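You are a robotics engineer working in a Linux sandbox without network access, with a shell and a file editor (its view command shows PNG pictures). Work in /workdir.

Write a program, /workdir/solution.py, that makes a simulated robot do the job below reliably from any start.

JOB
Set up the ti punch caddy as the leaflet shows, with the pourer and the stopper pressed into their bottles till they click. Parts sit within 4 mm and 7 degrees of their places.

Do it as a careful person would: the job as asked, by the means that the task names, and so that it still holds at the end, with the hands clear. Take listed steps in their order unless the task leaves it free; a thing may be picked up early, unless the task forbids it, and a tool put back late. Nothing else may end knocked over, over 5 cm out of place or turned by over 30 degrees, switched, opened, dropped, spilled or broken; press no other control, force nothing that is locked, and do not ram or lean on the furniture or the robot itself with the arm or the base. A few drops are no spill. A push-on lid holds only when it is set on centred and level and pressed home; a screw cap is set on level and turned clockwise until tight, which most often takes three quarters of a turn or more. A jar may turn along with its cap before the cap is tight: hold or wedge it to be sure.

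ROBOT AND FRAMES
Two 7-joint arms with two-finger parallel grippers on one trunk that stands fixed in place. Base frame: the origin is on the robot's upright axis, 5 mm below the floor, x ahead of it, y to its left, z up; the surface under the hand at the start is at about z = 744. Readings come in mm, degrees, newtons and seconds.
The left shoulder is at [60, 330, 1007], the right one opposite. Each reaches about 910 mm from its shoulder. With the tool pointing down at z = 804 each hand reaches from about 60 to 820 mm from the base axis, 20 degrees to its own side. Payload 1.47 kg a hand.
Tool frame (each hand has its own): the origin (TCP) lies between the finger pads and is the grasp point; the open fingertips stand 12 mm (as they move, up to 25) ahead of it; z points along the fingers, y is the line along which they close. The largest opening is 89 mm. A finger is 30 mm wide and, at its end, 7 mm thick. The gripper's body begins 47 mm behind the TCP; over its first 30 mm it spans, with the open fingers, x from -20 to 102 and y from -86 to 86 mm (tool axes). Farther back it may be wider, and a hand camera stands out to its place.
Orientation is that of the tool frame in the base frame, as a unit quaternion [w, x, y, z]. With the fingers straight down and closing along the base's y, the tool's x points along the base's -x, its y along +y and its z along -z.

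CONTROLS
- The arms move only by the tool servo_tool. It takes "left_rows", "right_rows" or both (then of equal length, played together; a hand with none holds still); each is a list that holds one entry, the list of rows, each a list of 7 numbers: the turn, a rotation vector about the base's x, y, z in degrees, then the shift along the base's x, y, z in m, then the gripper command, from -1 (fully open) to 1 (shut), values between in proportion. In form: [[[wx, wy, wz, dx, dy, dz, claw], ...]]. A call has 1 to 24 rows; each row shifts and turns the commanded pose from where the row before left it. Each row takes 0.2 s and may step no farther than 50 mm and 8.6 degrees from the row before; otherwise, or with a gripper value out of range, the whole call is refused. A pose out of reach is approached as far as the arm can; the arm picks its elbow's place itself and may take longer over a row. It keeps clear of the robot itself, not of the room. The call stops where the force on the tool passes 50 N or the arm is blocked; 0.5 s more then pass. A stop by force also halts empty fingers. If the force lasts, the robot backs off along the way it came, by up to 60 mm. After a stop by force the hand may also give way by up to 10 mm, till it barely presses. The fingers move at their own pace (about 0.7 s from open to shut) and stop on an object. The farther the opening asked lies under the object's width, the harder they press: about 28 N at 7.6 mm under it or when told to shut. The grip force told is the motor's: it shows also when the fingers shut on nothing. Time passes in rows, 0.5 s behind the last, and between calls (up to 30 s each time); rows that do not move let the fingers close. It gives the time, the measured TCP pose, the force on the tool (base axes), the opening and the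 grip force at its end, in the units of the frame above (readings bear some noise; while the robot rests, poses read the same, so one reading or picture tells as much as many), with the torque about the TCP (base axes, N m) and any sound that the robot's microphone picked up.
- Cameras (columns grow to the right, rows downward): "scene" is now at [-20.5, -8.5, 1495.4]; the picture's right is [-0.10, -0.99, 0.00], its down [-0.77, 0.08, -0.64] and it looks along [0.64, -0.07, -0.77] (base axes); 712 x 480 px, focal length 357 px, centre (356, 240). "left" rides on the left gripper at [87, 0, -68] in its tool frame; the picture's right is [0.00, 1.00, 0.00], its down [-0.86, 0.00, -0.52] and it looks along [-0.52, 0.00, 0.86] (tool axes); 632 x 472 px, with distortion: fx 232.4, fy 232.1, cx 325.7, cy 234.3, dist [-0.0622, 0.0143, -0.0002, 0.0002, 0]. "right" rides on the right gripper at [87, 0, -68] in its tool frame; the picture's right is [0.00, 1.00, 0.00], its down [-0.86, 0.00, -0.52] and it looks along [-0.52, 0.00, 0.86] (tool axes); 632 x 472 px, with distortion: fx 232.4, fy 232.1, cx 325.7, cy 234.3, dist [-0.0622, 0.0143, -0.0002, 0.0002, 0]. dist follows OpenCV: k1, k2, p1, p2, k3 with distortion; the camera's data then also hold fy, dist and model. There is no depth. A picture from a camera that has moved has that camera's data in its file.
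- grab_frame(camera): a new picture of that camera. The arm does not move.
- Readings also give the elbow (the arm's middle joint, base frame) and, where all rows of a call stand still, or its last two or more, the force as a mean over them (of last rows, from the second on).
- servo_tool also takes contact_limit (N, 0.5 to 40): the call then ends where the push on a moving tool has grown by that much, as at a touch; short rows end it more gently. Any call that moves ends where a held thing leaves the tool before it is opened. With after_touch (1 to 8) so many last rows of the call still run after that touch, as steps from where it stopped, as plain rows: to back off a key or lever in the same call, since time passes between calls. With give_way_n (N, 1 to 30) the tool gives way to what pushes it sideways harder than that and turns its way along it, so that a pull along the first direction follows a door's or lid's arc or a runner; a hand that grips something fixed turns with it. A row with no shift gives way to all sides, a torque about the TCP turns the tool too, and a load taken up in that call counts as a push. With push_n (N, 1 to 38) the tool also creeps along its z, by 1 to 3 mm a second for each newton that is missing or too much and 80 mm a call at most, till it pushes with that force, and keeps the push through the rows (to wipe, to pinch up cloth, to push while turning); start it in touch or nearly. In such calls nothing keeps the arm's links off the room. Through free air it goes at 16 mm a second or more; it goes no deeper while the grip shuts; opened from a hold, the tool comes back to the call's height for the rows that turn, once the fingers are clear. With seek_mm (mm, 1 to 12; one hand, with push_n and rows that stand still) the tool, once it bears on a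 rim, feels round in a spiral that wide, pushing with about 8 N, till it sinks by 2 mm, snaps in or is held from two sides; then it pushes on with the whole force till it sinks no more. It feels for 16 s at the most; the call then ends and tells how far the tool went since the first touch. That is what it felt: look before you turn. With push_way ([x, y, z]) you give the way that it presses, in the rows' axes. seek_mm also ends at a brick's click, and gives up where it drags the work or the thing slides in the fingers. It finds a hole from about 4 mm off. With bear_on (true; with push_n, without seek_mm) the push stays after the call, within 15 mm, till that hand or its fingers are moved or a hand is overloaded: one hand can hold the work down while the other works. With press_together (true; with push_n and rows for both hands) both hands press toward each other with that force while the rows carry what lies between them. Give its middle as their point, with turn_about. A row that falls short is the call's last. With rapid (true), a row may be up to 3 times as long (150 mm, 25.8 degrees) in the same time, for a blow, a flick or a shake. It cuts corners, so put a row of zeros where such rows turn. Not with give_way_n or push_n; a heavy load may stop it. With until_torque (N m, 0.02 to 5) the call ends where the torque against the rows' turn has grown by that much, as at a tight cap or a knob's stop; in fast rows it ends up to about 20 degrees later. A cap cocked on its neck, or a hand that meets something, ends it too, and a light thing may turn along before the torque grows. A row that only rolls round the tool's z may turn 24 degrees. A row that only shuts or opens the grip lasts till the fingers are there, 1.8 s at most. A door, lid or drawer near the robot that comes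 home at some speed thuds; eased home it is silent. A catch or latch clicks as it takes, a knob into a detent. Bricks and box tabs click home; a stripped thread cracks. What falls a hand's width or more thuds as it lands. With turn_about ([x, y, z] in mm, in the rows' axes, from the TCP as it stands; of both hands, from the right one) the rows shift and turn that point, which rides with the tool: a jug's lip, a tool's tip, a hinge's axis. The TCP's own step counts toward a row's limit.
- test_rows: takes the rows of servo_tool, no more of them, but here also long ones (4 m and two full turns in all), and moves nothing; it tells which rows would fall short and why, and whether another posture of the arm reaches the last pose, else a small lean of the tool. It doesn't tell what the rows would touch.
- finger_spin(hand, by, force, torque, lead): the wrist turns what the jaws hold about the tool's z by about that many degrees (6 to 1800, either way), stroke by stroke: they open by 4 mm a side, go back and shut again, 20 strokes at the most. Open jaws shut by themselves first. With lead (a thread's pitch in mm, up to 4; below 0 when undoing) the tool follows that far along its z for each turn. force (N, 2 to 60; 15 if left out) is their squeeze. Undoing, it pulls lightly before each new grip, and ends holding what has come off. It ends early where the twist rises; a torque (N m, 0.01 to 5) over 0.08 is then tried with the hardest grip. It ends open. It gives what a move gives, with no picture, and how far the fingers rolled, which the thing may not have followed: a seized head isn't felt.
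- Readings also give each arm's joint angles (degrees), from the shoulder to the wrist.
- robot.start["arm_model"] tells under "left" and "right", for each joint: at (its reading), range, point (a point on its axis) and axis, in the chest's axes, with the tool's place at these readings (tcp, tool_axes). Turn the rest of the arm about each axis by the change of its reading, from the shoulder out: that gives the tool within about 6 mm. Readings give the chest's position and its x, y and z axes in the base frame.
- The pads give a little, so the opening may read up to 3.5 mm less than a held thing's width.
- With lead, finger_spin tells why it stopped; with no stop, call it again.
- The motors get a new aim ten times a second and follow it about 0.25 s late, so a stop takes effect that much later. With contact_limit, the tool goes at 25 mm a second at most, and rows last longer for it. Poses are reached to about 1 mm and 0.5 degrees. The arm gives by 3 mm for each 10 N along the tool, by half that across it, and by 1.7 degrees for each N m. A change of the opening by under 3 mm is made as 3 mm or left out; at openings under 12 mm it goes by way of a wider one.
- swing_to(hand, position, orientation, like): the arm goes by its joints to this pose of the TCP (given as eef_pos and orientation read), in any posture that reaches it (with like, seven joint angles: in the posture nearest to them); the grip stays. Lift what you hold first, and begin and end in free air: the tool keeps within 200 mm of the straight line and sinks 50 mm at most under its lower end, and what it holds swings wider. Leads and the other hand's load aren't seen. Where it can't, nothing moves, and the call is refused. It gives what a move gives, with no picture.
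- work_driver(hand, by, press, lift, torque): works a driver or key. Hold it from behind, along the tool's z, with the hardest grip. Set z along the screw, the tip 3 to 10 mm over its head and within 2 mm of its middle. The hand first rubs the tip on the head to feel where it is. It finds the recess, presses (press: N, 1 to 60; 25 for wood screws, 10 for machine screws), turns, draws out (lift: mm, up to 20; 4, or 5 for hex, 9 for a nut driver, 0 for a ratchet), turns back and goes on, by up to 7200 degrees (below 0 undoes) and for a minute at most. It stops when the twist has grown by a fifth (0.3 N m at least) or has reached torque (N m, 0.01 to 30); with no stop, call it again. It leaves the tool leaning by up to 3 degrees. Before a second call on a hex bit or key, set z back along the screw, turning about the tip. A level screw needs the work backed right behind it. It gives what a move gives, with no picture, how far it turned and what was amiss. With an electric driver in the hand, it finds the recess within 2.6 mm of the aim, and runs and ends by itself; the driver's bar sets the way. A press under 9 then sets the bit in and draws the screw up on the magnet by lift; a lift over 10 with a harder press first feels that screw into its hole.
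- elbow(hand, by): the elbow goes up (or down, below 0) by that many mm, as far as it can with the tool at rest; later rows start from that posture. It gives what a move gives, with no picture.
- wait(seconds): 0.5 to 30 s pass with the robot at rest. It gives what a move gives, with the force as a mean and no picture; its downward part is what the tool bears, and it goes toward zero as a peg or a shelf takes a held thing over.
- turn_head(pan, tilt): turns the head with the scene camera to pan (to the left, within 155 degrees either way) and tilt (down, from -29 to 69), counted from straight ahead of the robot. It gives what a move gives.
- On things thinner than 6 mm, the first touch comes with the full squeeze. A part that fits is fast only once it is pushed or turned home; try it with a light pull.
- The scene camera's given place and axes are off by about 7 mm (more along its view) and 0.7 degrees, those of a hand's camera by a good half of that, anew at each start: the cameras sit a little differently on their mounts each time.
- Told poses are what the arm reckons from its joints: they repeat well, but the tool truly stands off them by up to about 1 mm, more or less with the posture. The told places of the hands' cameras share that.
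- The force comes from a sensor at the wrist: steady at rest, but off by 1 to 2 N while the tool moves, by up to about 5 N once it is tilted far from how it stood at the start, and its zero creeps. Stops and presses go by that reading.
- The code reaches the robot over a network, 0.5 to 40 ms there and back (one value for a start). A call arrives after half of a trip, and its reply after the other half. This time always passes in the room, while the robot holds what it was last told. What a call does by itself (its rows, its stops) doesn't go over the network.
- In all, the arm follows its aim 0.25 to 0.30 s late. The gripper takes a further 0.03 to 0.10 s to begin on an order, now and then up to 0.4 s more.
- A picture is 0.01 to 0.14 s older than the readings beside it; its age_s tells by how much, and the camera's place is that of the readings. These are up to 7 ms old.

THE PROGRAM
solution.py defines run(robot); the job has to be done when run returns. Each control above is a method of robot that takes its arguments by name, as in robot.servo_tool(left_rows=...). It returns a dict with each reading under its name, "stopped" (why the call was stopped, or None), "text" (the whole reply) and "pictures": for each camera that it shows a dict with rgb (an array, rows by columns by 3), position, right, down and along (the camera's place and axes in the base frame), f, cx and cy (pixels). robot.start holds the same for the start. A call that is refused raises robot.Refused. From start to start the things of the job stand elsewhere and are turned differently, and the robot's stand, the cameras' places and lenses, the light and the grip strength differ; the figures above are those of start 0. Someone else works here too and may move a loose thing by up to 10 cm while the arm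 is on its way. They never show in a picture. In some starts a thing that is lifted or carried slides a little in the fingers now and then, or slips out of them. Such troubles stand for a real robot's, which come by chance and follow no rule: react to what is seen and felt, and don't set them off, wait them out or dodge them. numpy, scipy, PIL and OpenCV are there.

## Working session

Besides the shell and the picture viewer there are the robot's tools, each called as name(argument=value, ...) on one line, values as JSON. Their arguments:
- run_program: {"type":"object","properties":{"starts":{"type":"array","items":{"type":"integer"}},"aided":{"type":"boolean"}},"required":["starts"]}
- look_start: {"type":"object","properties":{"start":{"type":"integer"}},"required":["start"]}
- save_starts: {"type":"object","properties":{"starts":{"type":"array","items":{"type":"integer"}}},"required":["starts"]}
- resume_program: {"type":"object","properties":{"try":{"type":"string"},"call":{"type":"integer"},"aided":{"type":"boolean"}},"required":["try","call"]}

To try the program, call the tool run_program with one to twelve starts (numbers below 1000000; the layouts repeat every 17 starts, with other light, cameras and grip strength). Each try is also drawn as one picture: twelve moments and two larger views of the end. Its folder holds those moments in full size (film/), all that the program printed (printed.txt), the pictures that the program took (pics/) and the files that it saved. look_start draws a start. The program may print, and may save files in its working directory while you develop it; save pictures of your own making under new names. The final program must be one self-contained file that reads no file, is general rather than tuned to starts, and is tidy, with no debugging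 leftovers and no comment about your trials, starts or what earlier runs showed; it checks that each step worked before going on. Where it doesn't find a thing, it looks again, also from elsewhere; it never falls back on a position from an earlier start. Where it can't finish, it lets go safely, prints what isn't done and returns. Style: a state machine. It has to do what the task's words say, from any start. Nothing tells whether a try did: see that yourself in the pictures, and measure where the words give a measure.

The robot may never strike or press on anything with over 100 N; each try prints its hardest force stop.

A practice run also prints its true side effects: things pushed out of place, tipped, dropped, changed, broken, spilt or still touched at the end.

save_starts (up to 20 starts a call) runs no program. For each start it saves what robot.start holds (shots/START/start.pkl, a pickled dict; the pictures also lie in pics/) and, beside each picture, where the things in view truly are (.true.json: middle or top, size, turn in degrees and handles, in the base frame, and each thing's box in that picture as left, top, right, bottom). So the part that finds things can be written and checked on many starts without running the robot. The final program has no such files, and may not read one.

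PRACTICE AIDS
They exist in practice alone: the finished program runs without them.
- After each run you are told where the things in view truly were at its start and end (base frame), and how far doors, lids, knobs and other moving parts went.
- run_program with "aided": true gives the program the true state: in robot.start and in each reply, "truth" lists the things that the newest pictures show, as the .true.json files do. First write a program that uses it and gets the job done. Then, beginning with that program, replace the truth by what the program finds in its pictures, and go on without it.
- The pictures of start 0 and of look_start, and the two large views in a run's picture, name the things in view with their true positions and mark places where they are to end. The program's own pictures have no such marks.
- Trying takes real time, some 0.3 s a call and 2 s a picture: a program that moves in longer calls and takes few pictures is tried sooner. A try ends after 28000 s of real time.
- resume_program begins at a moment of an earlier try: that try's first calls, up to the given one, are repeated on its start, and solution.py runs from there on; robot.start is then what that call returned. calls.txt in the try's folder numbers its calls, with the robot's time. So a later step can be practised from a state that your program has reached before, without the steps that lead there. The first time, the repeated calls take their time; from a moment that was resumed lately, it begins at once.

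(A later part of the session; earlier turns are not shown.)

```bash
cd /workdir && wc -l src/*.py && cat src/10_base.py src/35_things.py src/80_job.py
```

```text
   93 src/10_base.py
   81 src/20_kin.py
  164 src/30_shapes.py
  175 src/35_things.py
  166 src/40_view.py
  311 src/50_scene.py
  352 src/60_plan.py
  151 src/70_arm.py
  291 src/80_job.py
 1784 total
import itertools
from collections import Counter
from dataclasses import dataclass, replace
from enum import Enum, auto
from functools import cached_property, lru_cache, reduce

import cv2
import numpy as np
from scipy.spatial import cKDTree
from scipy.spatial.transform import Rotation

HANDS = ("left", "right")
UP = np.array([0.0, 0.0, 1.0])


# ---------------------------------------------------------------- geometry
# Lengths are in mm and angles in degrees. A pose is a 4 x 4 matrix.

def unit(v):
    v = np.asarray(v, float)
    return v / np.maximum(np.linalg.norm(v, axis=-1, keepdims=True), 1e-12)


def dot(a, b):
    return (a * b).sum(-1)


def wrap(angle, period=360.0):
    return (angle + period / 2) % period - period / 2


def shift(x=0.0, y=0.0, z=0.0):
    T = np.eye(4)
    T[:3, 3] = x, y, z
    return T


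def turn(axis, angle):
    """The pose (or poses, for an array of angles) turned about "x", "y" or "z"."""
    a = np.radians(angle)
    i, j = {"x": (1, 2), "y": (2, 0), "z": (0, 1)}[axis]
    T = np.zeros(np.shape(a) + (4, 4)) + np.eye(4)
    T[..., i, i] = T[..., j, j] = np.cos(a)
    T[..., j, i] = np.sin(a)
    T[..., i, j] = -np.sin(a)
    return T


def inv(T):
    return np.linalg.inv(T)


def apply(T, points):
    return np.asarray(points, float) @ T[:3, :3].T + T[:3, 3]


def nudged(T, step):
    """T shifted by step[:3] and turned about its own origin by step[3:], in outer axes."""
    out = T.copy()
    out[:3, :3] = cv2.Rodrigues(np.radians(np.asarray(step[3:], float)))[0] @ T[:3, :3]
    out[:3, 3] += step[:3]
    return out


def difference(A, B):
    """The step for which nudged(A, step) is B."""
    spin = Rotation.from_matrix(B[:3, :3] @ A[:3, :3].T).as_rotvec(degrees=True)
    return np.r_[B[:3, 3] - A[:3, 3], spin]


def heading(v):
    return float(np.degrees(np.arctan2(v[1], v[0])))


def lean(T):
    """How far the z axis of a pose is from upright."""
    return np.degrees(np.arccos(np.clip(T[..., 2, 2], -1, 1)))


def pointing(azimuth, tilt):
    """Tool attitude: fingers `tilt` from straight down toward `azimuth`, camera on top."""
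    return turn("z", azimuth) @ turn("y", -tilt) @ turn("x", 180)


def ring(radius, z, count, x=0.0):
    a = np.arange(count) * 2 * np.pi / count
    return np.c_[x + radius * np.cos(a), radius * np.sin(a), np.full(count, float(z))]


def line(a, b, count, trim=0.0):
    return np.asarray(a, float) + np.linspace(trim, 1 - trim, count)[:, None] * np.subtract(b, a)


# ------------------------------------------------------------------ things

@dataclass(eq=False)
class Kind:
    """What is known of a thing beforehand, in its own frame."""
    shape: Shape
    probes: list                    # (colour, points); the first does not depend on its turn
    pitch: tuple                    # steps of the search for it, in mm and degrees
    rests: tuple = (np.eye(4),)     # the ways it can rest on the table
    look: Shape = None              # what shows in pictures, where that is not its shape
    label: tuple = None             # the radius and the weights of its label

    @property
    def tall(self):
        return self.shape.cloud[:, 2].max() > 100

    def resting(self, rest):
        return shift(z=-apply(rest, self.shape.cloud)[:, 2].min()) @ rest


@dataclass(eq=False)
class Thing:
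    kind: Kind
    pose: np.ndarray


def spine(low, high, count=4):
    return line(low * UP, high * UP, count)


def border(x, y, z, count=8):
    ends = [line((s * x, -y / 2, z), (s * x, y / 2, z), 3) for s in (-1, 1)]
    return np.vstack(ends + [line((-x, s * y, z), (x, s * y, z), count) for s in (-1, 1)])


def board(length, depth, height, holes=()):
    return Shape([Slab(length, (-depth / 2, height), (depth / 2, height), height, 6)],
                 [round_edge(r, height, int(8 + r), x) for x, r in holes])


def bottle(radius, shoulder, neck_radius, neck, top, level, liquid, label):
    body = [Cone(0, shoulder, radius), Cone(shoulder, neck, radius, neck_radius), Cone(neck, top, neck_radius)]
    marks = [round_edge(radius - 3.8, level, 48), round_edge(neck_radius, top - 4, 24),
             round_edge(neck_radius - 0.2, top, 12)]
    probes = [(liquid, ring(radius - 8, level, 8)), ("foil", spine(neck - 6, neck + 8)),
              ("not table", spine(top - 8, top, 2))]
    return Kind(Shape(body), probes, (8, 15), (np.eye(4), LYING @ shift(z=-level)),
                Shape([Cone(neck, top - 4, neck_radius)], marks), (radius + 0.2, label))


def page(across, heights):
    return np.vstack([line((-across, 0.56 * z - 97, z), (across, 0.56 * z - 97, z), 6) for z in heights])


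LYING = turn("y", 90)
SEATS = {"rum": (-121.2, 26.85), "syrup": (-47.2, 22.1), "lime": (19.1, 27.0),
         "glass": (88.8, 23.4), "stick": (144.2, 3.95)}
BEND, SPOUT = (-1.7, 0, 43), (-12.1, 0, 60)
PRONGS = ring(14.8, 191.4, 5)

# A label spans LABEL_ARC to either side of its bottle's -y. It is told from the glass by the tones
# at some heights, weighted as here: on the label their sum exceeds LABEL_LEVEL.
LABEL_ARC, LABEL_LEVEL = 70, 0.27
RUM_LABEL = {39: (-1.2, 0, -1.4), 43: (-1.2, 0, -1.4), 49: (0, 0, 1.15), 52: (0, 0, 1.15)}
SYRUP_LABEL = dict.fromkeys((32, 42, 47), (0.47, -1.4, 0.83))

KINDS = {
    "caddy": Kind(
        board(336, 90, 36, SEATS.values()),
        [("walnut", ring(30, 36, 6)), ("walnut", border(160, 37, 36)), ("table", border(186, 66, 0)),
         ("hollow", np.vstack([ring(17, 36, 8, SEATS[name][0]) for name in ("rum", "syrup", "glass")]))],
        (14, 10)),
    "leaflet": Kind(
        Shape([Slab(420, (0.56 * z - 97, z), (0.56 * z - 60, z + 66), 2, 15) for z in range(1, 200, 66)]
              + [Slab(420, (-97, 2), (97, 2), 2, 30), Slab(260, (15, 200), (97, 2), 2, 30)]),
        [("paper", ring(30, 170, 4)), ("paper", page(200, (10, 90, 170, 255))),
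         ("not paper", np.vstack([page(200, (-18, 283)), page(228, (40, 130, 220))[[0, 5, 6, 11, 12, 17]]]))],
        (25, 10), look=Shape([Slab(420, (-97, 2), (51, 265), 2, 15)])),
    "block": Kind(
        board(180, 52, 29),
        [("pale", ring(16, 29, 6)), ("pale", border(85, 21, 29)), ("not pale", border(106, 42, 15))],
        (8, 10)),
    "rum": bottle(26, 108, 12.6, 140, 170, 97.6, "amber", RUM_LABEL),
    "syrup": bottle(21, 75, 11.3, 102.5, 125, 69.8, "ruby", SYRUP_LABEL),
    "lime": Kind(
        Shape([Cone(0, 6, 25.6, 24.8), Cone(6, 12, 24.8, 22.2), Cone(12, 17, 22.2, 18.1),
               Cone(17, 21, 18.1, 12.4), Cone(21, 24, 12.4, 4)]),
        [("lime", ring(18, 6, 8)), ("not lime", ring(34, 6, 8))],
        (8, 360)),
    "stopper": Kind(
        Shape([Cone(-14.5, -13, 5, 6), Cone(-13, 0, 6), Cone(0, 12.5, 11.9), Cone(12.5, 14, 11.9, 10.5)]),
        [("red", spine(6, 8, 2)), ("red", ring(8, 8, 6)), ("cork", spine(-13, -8, 3))],
        (5, 20), tuple(turn("y", a) @ shift(z=-7) for a in (90, 180))),
    "pourer": Kind(
        Shape([Cone(-17.6, -15.5, 5.6, 6.9), Cone(-15.5, 0, 6.9), Cone(0, 12, 12.75), Cone(12, 16.5, 12.3, 4),
               Cone(16.5, 38, 4.1, 3.55), Cone(38, BEND, 3.55, 3.35), Cone(BEND, SPOUT, 3.35, 2.3)]),
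        [("black", ring(7, 5, 4)), ("black", np.vstack([ring(9, 5, 6), spine(-16, -8)])),
         ("steel", np.vstack([spine(22, 42), line(BEND, SPOUT, 4, 0.15)])),
         ("not black", np.vstack([ring(21, 5, 8), ring(8, 28, 4), spine(-30, -26, 2)]))],
        (5, 8), tuple(LYING @ turn("z", a) @ shift(z=-5) for a in (148, -148))),
    "stick": Kind(
        Shape([Cone(0, 4, 2.2, 3.6), Cone(4, 185.5, 3.6)] + [Cone(185.5, p, 1.75) for p in PRONGS]),
        [("pale", spine(90, 94, 2)), ("pale", spine(20, 180, 9)), ("cork", ring(9, 189, 5)),
         ("cork", spine(3, 8, 2)), ("not cork", spine(-9, -5, 2)),
         ("not cork", np.vstack([ring(14, z, 4)[1::2] for z in (10, 60, 110, 160)]))],
        (5, 4), (turn("y", 86.6) @ shift(z=-92),)),
    "glass": Kind(
        Shape([Cone(0, 70, 21, 28)]),
        [("rim", ring(27.5, 67, 12)), ("rim", ring(27.5, 67, 30)),
         ("not rim", np.vstack([ring(17, 67, 8), ring(38, 67, 12)])), ("table", ring(14, 50, 6))],
        (4, 20), (np.eye(4), turn("y", 84.3) @ shift(z=-68)),
        Shape([], [round_edge(28, 70, 48), round_edge(27.25, 62.8, 32)])),
}


@dataclass
class Part:
    """Where a part belongs, and how it can be held.

    A hold is the tool's tilt from the part's axis, a height on that axis, and how far that point
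    lies from the fingertips and from the pads' lower side. A pinch only serves to move a lying
    part to a better spot: it is a height on the axis, the width there, and the jaws' skew.
    """
    base: str                       # the thing that takes it
    seat: np.ndarray                # its pose in that thing's frame
    depth: float                    # how far it goes in
    entered: float                  # the height over its seat below which it may be let go
    period: int                     # the turn after which it looks the same; 0 if it is round
    width: float                    # at a hold
    holds: list
    pinches: tuple = ()
    cap: float = 0                  # the height at which it is pressed home, if it has to be
    twists: tuple = ()              # its holds once it is seated, where those differ


def neck_holds(z, half):
    shares = (0, 1, 2), (15, 0.9, 1.5), (30, 0.85, 1.1), (45, 0.85, 0.85), (60, 1.1, 0.85), (75, 1.3, 0.9)
    return [(tilt, z, half * tip, min(half * side, 15)) for tilt, tip, side in shares]


def collar_holds(z):
    return [(90, z, 9, 8), (75, z, 5.5, 13), (60, z, 6, 22), (45, z, 6, 23), (25, z, 4, 10), (0, z, 5, 15)]


PARTS = {
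    "rum": Part("caddy", shift(SEATS["rum"][0], 0, 14), 24, 10, 360, 24.6, neck_holds(158, 12)),
    "pourer": Part("rum", shift(z=170), 18, 13.5, 360, 25.6, collar_holds(6),
                   [(6, 25.6, 0), (6, 28, 25), (-10, 13.8, 0), (30, 6.4, 0)], 15,
                   [(0, 6, 3.5, 15), (15, 6, 3, 10), (30, 7, 4, 8), (45, 7, 4, 6), (90, 6, 9, 3.5)]),
    "syrup": Part("caddy", shift(SEATS["syrup"][0], 0, 18), 20, 9, 360, 22.2, neck_holds(116, 9)),
    "stopper": Part("syrup", shift(z=125), 15, 11, 0, 23.6, collar_holds(7),
                    [(8, 23.6, 0), (0, 29, 90), (-9, 12, 0), (7, 27, 30), (7, 26.5, 45), (-4, 33, 60)], 14),
    "lime": Part("caddy", shift(SEATS["lime"][0], 0, 33), 5, 9, 0, 51,
                 [(0, 6, 3, 15), (15, 7.5, 3, 8), (30, 8.5, 4, 6), (45, 9.2, 5, 5), (60, 8.6, 6, 4)]),
    "glass": Part("caddy", shift(SEATS["glass"][0], 0, 24), 14, 7, 0, 56,
                  [(tilt, 68, 16, 15) for tilt in range(0, 61, 15)]),
    "stick": Part("caddy", shift(SEATS["stick"][0], 0, 7), 31, 15, 72, 7,
                  [(90, 125, 6.5, 15), (90, 100, 5, 15), (75, 145, 5.5, 19), (60, 150, 5.5, 23)],
                  [(150, 7, 0), (110, 7, 0), (70, 7, 0)]),
}

# From where a seated part is measured: the height looked at, the camera's distance and elevation,
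# its best bearings in the part's frame, and the least number of such views.
AROUND = range(0, 360, 30)
SIGHTS = {
    "rum": (90, 180, 42, (-25, -155), 1),
    "pourer": (25, 105, 42, (150, 210, 180, 300, 330), 2),
    "syrup": (60, 160, 42, (-25, -155), 1),
    "stopper": (5, 130, 55, AROUND, 0),
    "lime": (10, 170, 62, AROUND, 0),
    "glass": (55, 170, 62, AROUND, 0),
    "stick": (175, 120, 55, AROUND, 1),
}


# ----------------------------------------------------------------- the job

LOOKOUTS = ([(660, 430, 10, 40), (730, 130, -17, 45), (470, 120, -28, 35)],
            [(560, 520, 20, 30), (760, 280, 0, 50), (620, 40, -25, 35), (380, 200, -15, 15)])
MOST_TROUBLES = 16
MOST_PUSH = 44      # N
MOST_LAG = 27       # mm by which a pressing tool may stay behind its aim and not count as blocked
GOOD_TURN = 3.5
GOOD_LEAN = 1.8


class State(Enum):
    RISE = auto()
    SURVEY = auto()
    CHOOSE = auto()
    PLAN = auto()
    REACH = auto()
    GRASP = auto()
    ADJUST = auto()
    LIFT = auto()
    CARRY = auto()
    LAY = auto()
    INSERT = auto()
    RELEASE = auto()
    INSPECT = auto()
    PRESS = auto()
    RECOVER = auto()
    FINISH = auto()
    DONE = auto()


class Job:
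    """The state machine. Each state is the method of its name, and returns the next state."""

    def __init__(self, robot):
        self.robot, self.scene, self.state = robot, Scene(), State.RISE
        self.arms = [Arm(robot, hand, self.scene) for hand in HANDS]
        self.arms[0].other, self.arms[1].other = self.arms[::-1]
        self.arm, self.name, self.transfer = self.arms[0], None, None
        self.way_back = None            # the posture over the spot from which the held part came
        self.calibrated = False
        self.placed, self.pressed, self.spurned = set(), set(), []
        self.visits, self.troubles = Counter(), 0

    def run(self):
        while self.state is not State.DONE and self.troubles < MOST_TROUBLES + 4:
            self.visits[self.state, self.name] += 1
            try:
                self.state = getattr(self, self.state.name.lower())()
            except (Trouble, self.robot.Refused) as trouble:
                print(f"{self.state.name.lower()}: {trouble}")
                self.state, self.troubles = State.RECOVER, self.troubles + 1
        print(f"Not done: {', '.join(self.undone)}." if self.undone else "The caddy is set up.")

    @property
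    def undone(self):
        return [name for name, part in PARTS.items()
                if name not in self.placed or (part.cap and name not in self.pressed)]

    @property
    def tries(self):
        """How often the present state has been entered for the present part."""
        return self.visits[self.state, self.name]

    @property
    def thing(self):
        return self.scene.things[self.transfer.name]

    def use(self, arm):
        arm.other.park()
        self.arm = arm

    def rise(self):
        """Takes both hands up and out to the sides, the outer one first."""
        for arm in sorted(self.arms, key=lambda arm: -arm.side * arm.pose[1, 3]):
            high = shift(z=HIGH - arm.pose[2, 3]) @ arm.pose
            arm.move(high, shift(y=arm.side * PARK[1] - high[1, 3]) @ high, pace=35)
        for arm in self.arms:
            arm.swing(arm.lookout(*PARK))
        return State.SURVEY

    def survey(self):
        """Looks over the table, from more places if something is missing."""
        scene, views = self.scene, []
        for lookouts in LOOKOUTS:
            for arm in (self.arm, self.arm.other):
                self.use(arm)
                for lookout in (*lookouts, PARK):
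                    arm.travel(arm.lookout(*lookout))
                    arm.jaws(OPEN)
                    views.append(arm.look())
            self.calibrated = self.calibrated or scene.orient(views)
            missing = [name for name in KINDS if not (self.calibrated and scene.account_for(name, views))]
            self.placed = {name for name in self.placed if name not in missing and scene.seated(name)}
            lost = [name for name in missing if not scene.seated(name)]
            if not lost:
                return State.CHOOSE
        print(f"Not found: {', '.join(lost)}.")
        return State.FINISH

    def choose(self):
        """Turns to the leaflet's next step; after the last, has everything looked over once more."""
        if not self.undone:
            reviewed, self.name = self.name is None or self.visits[State.SURVEY, None] > 1, None
            return State.FINISH if reviewed else State.SURVEY
        self.name = self.undone[0]
        if self.name in self.placed:
            return State.PRESS
        return State.INSPECT if self.scene.seated(self.name) else State.PLAN

    def plan(self):
        transfer = plan(self.scene, self.arms, self.name, self.spurned) if self.tries <= 12 else None
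        if transfer:
            self.transfer = transfer
            return State.REACH
        if self.scene.seated(self.name):
            print(f"The {self.name} is in its seat, but may be turned or lean there.")
            self.placed.add(self.name)
            return State.CHOOSE
        print(f"No way found to set the {self.name}.")
        return State.FINISH

    def reach(self):
        """Brings the hand before the part and sees whether that is still as planned."""
        transfer, planned = self.transfer, self.thing.pose
        self.use(transfer.arm)
        self.arm.travel(transfer.posture, transfer.width + 2 * PLAY)
        view = self.arm.look()
        self.scene.watch(view)
        if not self.scene.locate(transfer.name, [view]):
            raise Trouble(f"the {transfer.name} is no longer there")
        change = difference(planned @ transfer.grasp, self.thing.pose @ transfer.grasp)
        return State.GRASP if np.abs(change).max() < 8 else State.PLAN

    def grasp(self):
        arm, transfer = self.arm, self.transfer
        take, space = self.thing.pose @ transfer.grasp, Space(self.scene, arm, [transfer.name])
        arm.jaws(space.opening(take, transfer.width))
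        self.spurned.append(take)
        if not (arm.move(backed(take, 35)) and arm.move(take, pace=4, contact_limit=4)):
            arm.move(backed(take))
            raise Trouble(f"the fingers met something on the way to the {transfer.name}")
        arm.jaws(transfer.width - 12)
        if abs(arm.width - transfer.width) > min(3 + transfer.width / 6, 9):
            self.let_go()
            raise Trouble(f"the fingers missed the {transfer.name}")
        self.spurned.pop()
        return State.ADJUST if self.scene.seated(transfer.name) else State.LIFT

    def check_grip(self):
        if not self.arm.gripping:
            raise Trouble(f"the {self.transfer.name} has left the grip")

    def bring(self, *poses, **options):
        """Moves the held part straight through the poses; false if something stopped it."""
        grasp = inv(self.thing.pose) @ self.arm.pose
        arrived = self.arm.move(*(pose @ grasp for pose in poses), **options)
        self.thing.pose = self.arm.pose @ inv(grasp)
        self.check_grip()
        return arrived

    def look_in_hand(self):
        """Measures how the part lies in the fingers."""
        name, view = self.transfer.name, self.arm.look()
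        self.check_grip()
        if not self.scene.track_held(name, view):
            raise Trouble(f"the {name} has shifted in the grip")
        self.scene.watch(view, name)
        return view

    def let_go(self):
        arm = self.arm
        space = Space(self.scene, arm, [self.transfer.name])
        arm.jaws(space.opening(arm.pose, max(self.transfer.width, arm.width)))
        arm.move(backed(arm.pose, 15), pace=8)
        arm.move(backed(arm.pose, STANDOFF - 15))
        self.way_back = None

    def adjust(self):
        """Turns and straightens a seated part where it stands."""
        poses = righting(self.thing.pose, self.transfer.target)
        self.bring(*(shift(z=1.5) @ pose for pose in poses), poses[-1])
        return State.RELEASE

    def lift(self):
        if not self.bring(self.scene.hover(self.transfer.name, self.thing.pose), pace=8):
            raise Trouble(f"the {self.transfer.name} does not come free")
        self.way_back = self.arm.joints
        self.look_in_hand()
        return State.CARRY

    def carry(self):
        arm, name, target = self.arm, self.transfer.name, self.transfer.target
        grasp = inv(self.thing.pose) @ arm.pose
        way = [self.scene.hover(name, target) @ grasp, target @ grasp, backed(target @ grasp)]
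        posture = Space(self.scene, arm, [name]).posture(way, arm.joints)
        if posture is None:
            raise Trouble(f"the {name} cannot be set down with this grip")
        arm.travel(posture, held=name)
        return State.INSERT if self.scene.seated(name, target) else State.LAY

    def lay(self):
        self.look_in_hand()
        self.bring(shift(z=6) @ self.transfer.target, pace=6)
        self.bring(shift(z=-2) @ self.transfer.target, pace=2.5, contact_limit=3)
        return State.RELEASE

    def insert(self):
        """Lines the part up over its seat and lowers it, feeling around till it goes in."""
        scene, name = self.scene, self.transfer.name
        part = PARTS[name]
        scene.track(part.base, [self.look_in_hand()], UNMOVED)
        moved = (scene.seat(name) - self.transfer.target)[:3, 3]
        target = self.transfer.target = shift(*moved) @ self.transfer.target
        if np.linalg.norm(moved) > 8:
            return State.CARRY
        for x, y, _ in 2.1 * HEXAGONS:
            above, home = (shift(x, y, z) @ target for z in (part.depth + 6, 2.5 if part.cap else -2.5))
            self.bring(above, pace=6)
            for limit in (3, 4):
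                self.bring(home, pace=2.5, contact_limit=limit)
                if self.thing.pose[2, 3] - target[2, 3] < part.entered:
                    if part.depth < part.entered:
                        self.arm.feel_home()
                    return State.RELEASE
            self.bring(above, pace=6)
        raise Trouble(f"the {name} does not go in")

    def release(self):
        name = self.transfer.name
        self.let_go()
        self.scene.settle(name)
        if self.scene.seated(name):
            return State.INSPECT
        if not self.scene.locate(name, [self.arm.look()]):
            raise Trouble(f"the {name} did not stay where it was laid")
        return State.PLAN

    def inspect(self):
        """Measures a seated part from several sides."""
        name, scene = self.name, self.scene
        views = [self.arm.look()]
        while len(views) <= SIGHTS[name][-1] or not scene.measure(name, views):
            if len(views) > 4:
                raise Trouble(f"the {name} does not show in its seat")
            arm, posture = viewpoint(scene, self.arms, self.arm, name, views)
            self.use(arm)
            arm.travel(posture)
            views.append(arm.look())
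        if not scene.seated(name) or abs(scene.misturn(name)) > GOOD_TURN or scene.leans(name):
            return State.PLAN
        self.placed.add(name)
        return State.CHOOSE

    def press(self):
        """Presses a plug down with the fingertips till it clicks."""
        name, scene = self.name, self.scene
        arm, posture, touch, opening = pressing(scene, self.arms, name)
        self.use(arm)
        arm.travel(posture, opening)
        before = scene.things[name].pose
        scene.track(name, [arm.look()], UNMOVED)
        touch = shift(*(scene.things[name].pose - before)[:3, 3]) @ touch
        arm.move(backed(touch, 50), shift(z=4) @ touch, pace=5, contact_limit=6)
        if arm.push_till_click():
            self.pressed.add(name)
        arm.move(shift(z=6) @ touch, pace=8)
        arm.move(backed(touch, 60))
        if name not in self.pressed:
            raise Trouble(f"the {name} did not click")
        if not scene.track(name, [arm.look()], UNMOVED):
            raise Trouble(f"the {name} has given way to the side")
        return State.CHOOSE

    def recover(self):
        """After a step that went wrong, sets down what the hand holds, if possible where it was."""
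        arm, way_back, self.way_back = self.arm, self.way_back, None
        if arm.gripping:
            if way_back is not None:
                arm.travel(way_back, held=self.transfer.name)
            arm.move(shift(z=self.scene.table - arm.pose[2, 3]) @ arm.pose, pace=3, contact_limit=3)
            self.let_go()
        return State.SURVEY if self.troubles < MOST_TROUBLES else State.FINISH

    def finish(self):
        self.arm.park()
        return State.DONE


def run(robot):
    Job(robot).run()
```

```bash
cd /workdir && cat src/70_arm.py src/60_plan.py
```

```text
# -------------------------------------------------------------------- arms

OPEN = 89.0


class Trouble(Exception):
    """A step did not work."""


class Arm:
    """One arm with its hand and camera, and its latest readings."""

    def __init__(self, robot, hand, scene):
        self.robot, self.hand, self.scene = robot, hand, scene
        self.side = 1 if hand == "left" else -1
        self.kinematics = Kinematics(robot.start["arm_model"][hand], robot.start["chest position"])
        self.reply = robot.start
        self.aim, self.opening = self.pose, OPEN        # as last commanded
        self.other = None

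    def reading(self, name):
        return np.array(self.reply[f"{self.hand}_{name}"], float)

    @property
    def pose(self):
        T = shift(*self.reading("eef_pos"))
        T[:3, :3] = Rotation.from_quat(np.roll(self.reading("orientation"), -1)).as_matrix()
        return T

    @property
    def joints(self):
        return self.reading("joint angles")

    @property
    def width(self):
        return float(self.reading("gripper_width"))

    @property
    def gripping(self):
        return self.width > self.opening + 2

    @cached_property
    def parked_cloud(self):
        """Points that fill the arm and hand while the other one works."""
        F = self.kinematics.frames(self.lookout(*PARK))
        return np.vstack([apply(F[k], grid(zip(s[:3] - s[3:6], s[:3] + s[3:6]), 45))
                          for k, solids in {**LINK_SOLIDS, 7: gripper(OPEN)}.items() for s in solids])

    def look(self):
        self.reply = self.robot.wait(seconds=0.5)
        picture = self.robot.grab_frame(camera=self.hand)["pictures"][self.hand]
        return View(picture, self.scene.cameras[self.hand], self.reading("eef_pos"), self.width)

    def step(self, steps, **options):
        """Plays steps of shift and turn; false if something stopped them."""
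        rows = [[*map(float, s[3:]), *(float(d) / 1000 for d in s[:3]), 1 - 2 * self.opening / OPEN]
                for s in steps]
        for k in range(0, len(rows), 24):
            self.reply = self.robot.servo_tool(**{f"{self.hand}_rows": [rows[k:k + 24]]}, **options)
            if self.reply["stopped"]:
                self.aim = self.pose
                return False
        self.aim = reduce(nudged, steps, self.aim)
        return True

    def move(self, *poses, pace=15, **options):
        """Goes straight through the poses, by `pace` mm a row."""
        steps = []
        for a, b in zip((self.aim, *poses), poses):
            way = difference(a, b)
            count = 1 + int(max(np.linalg.norm(way[:3]) / pace, np.linalg.norm(way[3:]) / 6))
            steps += [way / count] * count
        return self.step(steps, **options)

    def jaws(self, opening):
        opening = float(np.clip(opening, 0, OPEN))
        if opening != self.opening:
            self.opening = opening
            self.step(np.zeros((2, 6)))

    def feel_home(self):
        """Rubs the held part about till it sinks into a recess too shallow to tell by the height."""
        self.step(np.zeros((2, 6)), push_n=3, seek_mm=3, push_way=[0, 0, -1])
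        self.aim = self.pose

    def push_till_click(self):
        """Pushes straight down, ever harder, while keeping the tool from straying; true at a click."""
        rest, spot, force = self.reading("ft_force"), self.pose[:3, 3], np.zeros(3)
        while force[2] < MOST_PUSH - 2 and self.pose[2, 3] > spot[2] - 14:
            lag = (self.aim - self.pose)[:3, 3]
            way = 0.3 * force + 0.7 * (spot - self.pose[:3, 3])
            way[2] = -np.clip((MOST_PUSH - force[2]) / 3, 1, 4)
            if lag[2] < -MOST_LAG:
                way = lag * min(MOST_PUSH / max(force[2], 1) - 1, 1)
            free = self.step([np.r_[way, 0, 0, 0]])
            if any(sound in str(self.reply.get("heard")) for sound in ("snap", "click")):
                return True
            if not free:
                break
            force = self.reading("ft_force") - rest
        return False

    def swing(self, posture):
        """Goes to a posture by the joints, or where that is refused, by rows along the same way."""
        T = self.kinematics.tool(posture)
        quaternion = np.roll(Rotation.from_matrix(T[:3, :3]).as_quat(), 1)
        try:
            self.reply = self.robot.swing_to(hand=self.hand, position=T[:3, 3].tolist(),
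                                             orientation=quaternion.tolist(), like=posture.tolist())
            self.aim = self.pose
        except self.robot.Refused:
            self.move(*self.kinematics.tool(line(self.joints, posture, 6)[1:]), pace=25)
        if self.reply["stopped"] or np.abs(difference(self.pose, T)).max() > 6:
            self.aim = self.pose
            raise Trouble(f"the {self.hand} arm did not arrive ({self.reply['stopped']})")

    def travel(self, posture, opening=None, held=None):
        """Swings to a posture by a free route, with that opening or with the named part in the hand."""
        if opening is not None:
            self.jaws(opening)
        space = Space(self.scene, self, [held])
        load = held and (KINDS[held].shape, inv(self.pose) @ self.scene.things[held].pose)
        for _ in range(4):
            route = space.route(self.joints, posture, self.width, load)
            if route is None:
                break
            for stop in route:
                self.swing(stop)
                if held:
                    self.scene.things[held].pose = self.pose @ load[1]
                if np.abs(self.joints - stop).max() > 20:
                    break
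            else:
                return
        raise Trouble(f"the {self.hand} arm has no free way")

    def lookout(self, x, y, azimuth, tilt):
        """The posture for a pose high over the table; y and azimuth count toward the arm's own side."""
        Q, awkward = self.kinematics.postures(shift(x, self.side * y, HIGH) @ pointing(self.side * azimuth, tilt))
        return Q[awkward.argmin()]

    def park(self):
        posture = self.lookout(*PARK)
        if np.abs(self.joints - posture).max() > 20:
            self.travel(posture)


HIGH = 1110
PARK = (420, 380, 0, 35)


# ---------------------------------------------------------------- planning

STANDOFF = 55       # the hand comes and goes this far along its fingers
HOVER = 14          # a carried part starts and ends this far above what it rests in
PLAY = 8           # the least by which the jaws open wider than what they take
LINK_SOLIDS = {2: np.array([cylinder(55, (-200, 0)), box((0, 105), (-80, 80), (-55, 55))]),
               4: np.array([cylinder(48, (-340, -120)), box((-45, 45), (-75, 75), (-120, 45))]),
               5: np.array([box((-116, 44), (-50, 50), (-53, 72))])}
HAND_MARGINS = np.array([1.8] * 4 + [5] * 9)


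def clearance(frame, solids, cloud, table):
    """How far each solid, fixed in the frame, stays from the cloud and the table (up to 45 mm)."""
    centre, half, rounding = solids[:, :3], solids[:, 3:6], solids[:, 6]
    local = (cloud - frame[:3, 3]) @ frame[:3, :3]
    near = ((local > (centre - half).min(0) - 45) & (local < (centre + half).max(0) + 45)).all(1)
    up = np.abs(frame[2, :3])
    lowest = apply(frame, centre)[:, 2] - half @ up + rounding * (up[0] + up[1] - np.hypot(*up[:2]))
    return np.minimum(gap(solids, local[near]).min(0, initial=45), lowest - table)


def backed(T, distance=STANDOFF):
    return T @ shift(z=-distance)


def spun(pose, angle):
    """The pose turned about the upright through its origin."""
    return nudged(pose, np.r_[0, 0, 0, 0, 0, angle])


def righting(pose, target):
    """Poses that turn a part where it stands, till it is turned like the target."""
    way = difference(pose, target) * (0, 0, 0, 1, 1, 1)
    return [nudged(pose, step) for step in line(0 * way, way, 3 + int(np.linalg.norm(way) / 5))]


@dataclass
class Transfer:
    """One way to take a part and set it down elsewhere."""
    cost: float
    name: str
    arm: "Arm"
    grasp: np.ndarray               # the tool's pose in the part's frame
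    width: float
    target: np.ndarray = None
    posture: np.ndarray = None      # from which the hand goes in


class Space:
    """The free room around the things, for one arm."""

    def __init__(self, scene, arm, without=()):
        self.arm, self.kin, self.table = arm, arm.kinematics, scene.table
        clouds = [apply(thing.pose, thing.kind.shape.cloud) for thing in scene.others(*without)]
        self.cloud = np.vstack(clouds + [arm.other.parked_cloud])

    def hand_room(self, T, width):
        return (clearance(T, gripper(width), self.cloud, self.table) - HAND_MARGINS).min()

    def opening(self, T, width):
        """How wide the jaws may open around a part."""
        return width + next((play for play in (2 * PLAY, 1.5 * PLAY)
                             if self.hand_room(shift(z=2) @ T, width + play) > 0.5), PLAY)

    def arm_room(self, q):
        F = self.kin.frames(q)
        links = [clearance(F[k], solids, self.cloud, self.table).min() for k, solids in LINK_SOLIDS.items()]
        return min(min(links) - 12, F[4, 0, 3] - 150)

    def room(self, q, width, load=None):
        """The room left at a posture; load is the carried shape and its pose in the tool frame."""
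        T = self.kin.tool(q)
        rooms = [self.hand_room(T, width), self.arm_room(q)]
        if load:
            rooms.append(clearance(T @ load[1], load[0].solids, self.cloud, self.table).min())
        return min(rooms)

    def posture(self, poses, near=None):
        """A free posture at the first pose from which the tool can go on through the others."""
        Q, awkward = self.kin.postures(poses[min(1, len(poses) - 1)])
        if near is not None:
            awkward = awkward + np.abs(Q - near).max(1) / 100
        for q in Q[np.argsort(awkward)[:40:8]]:
            chain = [q]
            for T in poses:
                q = self.kin.settle(q, T)
                if q is None or np.abs(q - chain[-1]).max() > 45 or self.arm_room(q) < 0:
                    break
                chain.append(q)
            else:
                return chain[1]
        return None

    def passable(self, a, b, width, load, need, most_lean):
        """Whether a swing by the joints from a to b is short, straight and free enough."""
        if np.abs(b - a).max() > 100:
            return False
        ends = self.kin.tool(np.array([a, b]))[:, :3, 3]
        count = 3 + int(np.linalg.norm(ends[1] - ends[0]) / 15 + np.abs(b - a).max() / 6)
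        Q = line(a, b, count)
        T, straight = self.kin.tool(Q), line(*ends, count)
        if np.abs(T[:, :3, 3] - straight).max() > 60 or T[:, 2, 3].min() < ends[:, 2].min() - 25:
            return False
        if load and lean(T @ load[1]).max() > most_lean:
            return False
        return all(self.room(q, width, load) >= need(p) for q, p in zip(Q, T[:, :3, 3]))

    def route(self, start, goal, width, load=None):
        """Postures to swing through from start to goal, as low as is safe; or None."""
        ends = self.kin.tool(np.array([start, goal]))
        rooms = np.array([self.room(q, width, load) for q in (start, goal)])
        most_lean = lean(ends @ load[1]).max() + 10 if load else 180

        def need(position):
            away = np.linalg.norm(ends[:, :3, 3] - position, axis=1)
            return min(16 if load else 30, (rooms - 3 + 0.15 * np.maximum(away - 40, 0)).min())

        low, high = np.sort(ends[:, 2, 3])
        heights = [low] + [high + rise for rise in (0, 40, 90, 150, 220, 300, 380)]
        for height, pull in itertools.product(heights, (0, 0.6)):
            legs = [self.rise(q, height, pull) for q in (start, goal)]
            middle = None not in legs and self.cross(legs[0][-1], legs[1][-1], load, most_lean < 25)
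            if not middle:
                continue
            stops, path = legs[0][1:] + middle + legs[1][-2::-1], [start]
            while stops:
                reach = next((k for k in reversed(range(len(stops)))
                              if self.passable(path[-1], stops[k], width, load, need, most_lean)), None)
                if reach is None:
                    break
                path, stops = path + [stops[reach]], stops[reach + 1:]
            else:
                return path[1:]
        return None

    def rise(self, q, height, pull):
        """Postures that take the tool up to a height, drawing it toward the shoulder by `pull`."""
        T, chain = self.kin.tool(q), [q]
        way = UP + pull * unit((self.kin.shoulder - T[:3, 3]) * (1, 1, 0))
        climb = max(height - T[2, 3], 0)
        for distance in np.linspace(0, climb, int(climb / 80 + 1.95))[1:]:
            chain.append(self.kin.settle(chain[-1], shift(*way * distance) @ T))
            if chain[-1] is None:
                return None
        return chain

    def cross(self, a, b, load, upright):
        """Postures from a to b that keep the TCP on a straight line, and a load upright if asked."""
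        ends, chain = self.kin.tool(np.array([a, b]))[:, :3, 3], []
        count = 3 + int(np.abs(b - a).max() / 30)
        for q, position in list(zip(line(a, b, count), line(*ends, count)))[1:-1]:
            T = self.kin.tool(q)
            axis = (T @ load[1])[:3, 2] if upright else UP
            righting = unit(np.cross(axis, UP)) * np.degrees(np.arccos(np.clip(axis[2], -1, 1)))
            fixed = self.kin.settle(q, nudged(T, np.r_[position - T[:3, 3], righting]))
            chain.append(q if fixed is None else fixed)
        return chain + [b]


class Planner:
    """Finds the next transfer that brings a part to its seat, or nearer to it."""

    def __init__(self, scene, arms, name, spurned=(), without=()):
        self.scene, self.name, self.part, self.spurned = scene, name, PARTS[name], spurned
        self.pose, self.kind = scene.things[name].pose, KINDS[name]
        self.spaces = {arm: Space(scene, arm, [name, *without]) for arm in arms}
        self.known = {}

    def holds(self, pose):
        """Each way to hold the part as it rests at that pose: cost, grasp and width."""
        local = pose[0, :3] if abs(pose[2, 2]) > 0.8 else -pose[2, :3]
        spins = turn("z", heading(local) + np.arange(0, 360, 15))
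        seated = self.scene.seated(self.name, pose)
        for tilt, height, from_tip, from_side in seated and self.part.twists or self.part.holds:
            for side in (1, -1) if tilt else (1,):
                grasps = (spins @ shift(z=height) @ pointing(0, side * tilt)
                          @ shift(side * (15 - from_side), 0, from_tip - fingertip(self.part.width)))
                for grasp, (_, roll, rise) in zip(grasps, (pose @ grasps)[:, 2, :3]):
                    if rise < 0.1 and abs(roll) < 0.3:
                        yield 1.5 * (1 + rise) + 10 * abs(roll), grasp, self.part.width

    def pinches(self):
        pads = (8, 0), (6, 8), (6, -8), (3.5, 0), (4, 11.5), (4, -11.5)
        for (height, width, skew), flip, tilt, (from_tip, aside) in itertools.product(
                self.part.pinches, (0, 180), range(-30, 61, 15), pads):
            for azimuth in {heading(self.pose[:, 2]) + flip + side * skew for side in (1, -1)}:
                grasp = (inv(self.pose) @ shift(*apply(self.pose, height * UP)) @ pointing(azimuth, tilt)
                         @ shift(aside, 0, from_tip - fingertip(width)))
                if self.fits(grasp, width):
                    yield 3 - from_tip / 4 + abs(aside) / 12 + bool(skew % 90), grasp, width

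    def fits(self, grasp, width):
        return (clearance(grasp, gripper(width + PLAY), self.kind.shape.cloud, -FAR) > HAND_MARGINS).all()

    def access(self, arm, T, width):
        """The cost of having that hand at T; infinite where it cannot be."""
        key = arm, width, (T[:3] * (40, 40, 40, 1) + 0.37).astype(int).tobytes()
            space, self.known[key] = self.spaces[arm], np.inf
            near = np.linalg.norm(backed(T, 247)[:3, 3] - arm.kinematics.shoulder) < 730
            if near and space.hand_room(T, width + PLAY) > 0:
                cramped = max(8 - space.hand_room(shift(z=8) @ T, width + 2 * PLAY), 0) / 4
                self.known[key] = arm.kinematics.postures(T)[1].min(initial=np.inf) + cramped

    def takes(self, pose, grips):
        """The grips that a hand can get on the part at that pose, cheapest first."""
        return cheapest(Transfer(cost + self.access(arm, pose @ grasp, width), self.name, arm, grasp, width)
                        for (cost, grasp, width), arm in itertools.product(grips, self.spaces))

    def first_takes(self, rough):
        takes = self.takes(self.pose, [*self.holds(self.pose),
                                       *(self.pinches() if rough and abs(self.pose[2, 2]) < 0.5 else ())])
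        for take, T in itertools.product(takes, self.spurned):
            take.cost += 2 * (np.abs(difference(T, self.pose @ take.grasp)).max() < 12)
        return cheapest(takes)

    def transfers(self, takes, targets):
        """Each take with each target, given with the cost of what is left to do from there."""
        return cheapest(replace(t, target=target, cost=t.cost + rest + self.access(t.arm, target @ t.grasp, t.width))
                        for t in takes for target, rest in targets)

    def resting_places(self):
        """Poses on bare stretches of the table where the part can wait for another grip."""
        rests = [rest for rest in self.kind.rests if abs(lean(rest) - lean(self.kind.rests[0])) < 9]
        rest = self.kind.resting(max(rests, key=lambda rest: dot(rest[2, :3], self.pose[2, :3])))
        spots = grid(((400, 760), (-400, 400)), 20)
        room = np.minimum(self.scene.room(spots, self.name), self.scene.inset(spots) - 30)
        room -= np.linalg.norm(apply(rest, self.kind.shape.cloud)[:, :2], axis=1).max()
        merit = np.minimum(room, 70) - 0.12 * np.linalg.norm(spots - (520, 0), axis=1)
        places = []
        while len(places) < 5 * 24 and (room > 15).any():
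            spot = spots[np.where(room > 15, merit, -np.inf).argmax()]
            room[np.linalg.norm(spots - spot, axis=1) < 130] = 0
            places += list(shift(*spot, self.scene.table) @ turn("z", np.arange(0, 360, 15)) @ rest)
        return places

    def detours(self, takes, stops, goals):
        """Transfers to those of the stops from which a second transfer reaches a goal."""
        seconds = [(self.transfers(self.takes(stop, self.holds(stop))[:60], goals), stop) for stop in stops]
        found = []
        for second, stop in sorted(((s[0], stop) for s, stop in seconds if s), key=lambda e: e[0].cost):
            if len(found) < 40 or second.cost + takes[0].cost + 3 < found[0].cost:
                found = cheapest(found + self.transfers(takes[:60], [(stop, second.cost + 3)])[:3])
        return found

    def proven(self, transfer):
        """Whether the arm has a way through the whole transfer."""
        space, grasp, width = self.spaces[transfer.arm], transfer.grasp, transfer.width
        take, leave = self.pose @ grasp, transfer.target @ grasp
        if not self.fits(grasp, width) or any(space.hand_room(backed(T, d), width + PLAY) < 0
                                              for T in (take, leave) for d in (18, 36, STANDOFF)):
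            return False
        if self.scene.seated(self.name):
            turning = [pose @ grasp for pose in righting(self.pose, transfer.target)]
            transfer.posture = space.posture([backed(take), *turning, backed(leave)])
            return transfer.posture is not None and all(space.hand_room(T, width + 5) > 0 for T in turning)
        lifted, above = (self.scene.hover(self.name, pose) @ grasp for pose in (self.pose, transfer.target))
        transfer.posture = space.posture([backed(take), take, lifted])
        start = None if transfer.posture is None else space.kin.settle(transfer.posture, lifted)
        goal, load = space.posture([above, leave, backed(leave)], start), (self.kind.shape, inv(grasp))
        return (all(q is not None and space.room(q, width, load) > 0 for q in (start, goal))
                and space.route(start, goal, width, load) is not None)

    def first_proven(self, ranked):
        return next(filter(self.proven, ranked[:15] + ranked[15::1 + len(ranked) // 25]), None)

    def toward_seat(self):
        seat, period = self.scene.seat(self.name), self.part.period or 15
        seated = self.scene.seated(self.name)
        worst = max(abs(self.scene.misturn(self.name)) - 20, 0) if seated else 180
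        offs = {angle: abs(wrap(angle, period)) for angle in range(0, 360, 18 if period % 15 else 15)}
        goals = [(spun(seat, angle), off and 2 + off / 30) for angle, off in offs.items() if off <= worst]
        direct = self.transfers(self.first_takes(rough=False), goals)
        best = self.first_proven([t for t in direct if t.cost < 9 or seated])
        takes = [] if best or seated else self.first_takes(rough=True)
        if takes:
            best = self.first_proven(cheapest(direct + self.detours(takes, self.resting_places(), goals)))
        return best

    def aside(self):
        """A transfer that takes the part out of another's way."""
        places = [(T, 0) for T in self.resting_places() if np.linalg.norm(T[:2, 3] - self.pose[:2, 3]) > 120]
        return self.first_proven(self.transfers(self.first_takes(rough=True)[:30], places))


def cheapest(transfers):
    return sorted((t for t in transfers if np.isfinite(t.cost)), key=lambda t: t.cost)


def plan(scene, arms, name, spurned):
    """The next transfer for the part; where it is hemmed in, one for the loose part in its way."""
    transfer = Planner(scene, arms, name, spurned).toward_seat()
    for other in PARTS:
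        if transfer is None and other != name and not scene.seated(other):
            if Planner(scene, arms, name, without=[other]).toward_seat():
                transfer = Planner(scene, arms, other, spurned).aside()
    return transfer


def viewpoint(scene, arms, busy, name, views):
    """An arm and a posture from which a seated part shows from a new side."""
    pose, options = scene.things[name].pose, []
    height, distance, elevation, bearings, _ = SIGHTS[name]
    middle = apply(pose, height * UP)
    for bearing, scale, arm, swerve, tilt in itertools.product(
            AROUND, (1, 1.5), arms, range(-75, 76, 25), range(0, 81, 20)):
        way = apply(turn("z", heading(pose[:, 0]) + bearing) @ turn("y", -elevation), (1, 0, 0))
        eye = middle + scale * distance * way
        T = pointing(heading(eye - arm.kinematics.shoulder) + swerve, tilt)
        camera = T @ scene.cameras[arm.hand].mount
        T[:3, 3] = eye - camera[:3, 3]
        x, y, z = -way @ camera[:3, :3]
        if abs(x) < 0.7 * z and -0.5 * z < y < 0.05 * z:
            Q, awkward = arm.kinematics.postures(T)
            known = max(dot(way, unit(view.pose[:3, 3] - middle)) for view in views)
            cost = ((awkward + np.abs(Q - arm.joints).max(1) / 60).min(initial=np.inf) + 2 * (arm is not busy)
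                    + 200 * max(known - 0.75, 0) ** 2 + np.abs(wrap(np.subtract(bearings, bearing))).min() / 8
                    + 10 * scale)
            options.append((cost, arm, T, eye))
    spaces = {arm: Space(scene, arm) for arm in arms}
    screens = {arm: cKDTree(Space(scene, arm, [name, PARTS[name].base]).cloud) for arm in arms}
    for _, arm, T, eye in sorted(options, key=lambda option: option[0]):
        space = spaces[arm]
        if screens[arm].query(line(middle, eye, 20))[0].min() > 18 and space.hand_room(T, arm.width) > 14:
            posture = space.posture([T], arm.joints)
            if posture is not None and space.route(arm.joints, posture, arm.width):
                return arm, posture
    raise Trouble(f"no camera gets a view of the {name}")


def pressing(scene, arms, name):
    """How to press a plug with the fingertips: arm, posture, the tool's pose at the touch, opening."""
    part, pose, options = PARTS[name], scene.things[name].pose, []
    cloud = KINDS[name].shape.cloud
    spout = apply(pose, cloud[cloud[:, 2] > part.cap + 3])
    opening = 12 if len(spout) else 0
    for arm, azimuth, tilt in itertools.product(arms, range(0, 360, 15), (0, 15, 30, 45, 60, 75)):
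        T = (shift(*apply(pose, part.cap * UP)) @ pointing(heading(pose[:, 0]) + azimuth, tilt)
             @ shift(12 * bool(tilt), 0, -fingertip(opening)))
        if all(clearance(backed(T, d), gripper(opening), spout, -FAR).min() > 1.5 for d in (0, 15, 30)):
            lever = np.linalg.norm((T[:3, 3] - arm.kinematics.shoulder)[:2])
            options.append((arm.kinematics.postures(T)[1].min(initial=np.inf) + tilt / 15 + lever / 25, arm, T))
    for _, arm, T in sorted(options, key=lambda option: option[0]):
        space = Space(scene, arm, [name, part.base])
        if all(space.hand_room(backed(T, d), opening) > 4 for d in (0, 30, 60)):
            posture = space.posture([backed(T, 60), T])
            if posture is not None and Space(scene, arm).route(arm.joints, posture, opening):
                return arm, posture, T, opening
    raise Trouble(f"no hand can press the {name}")
```

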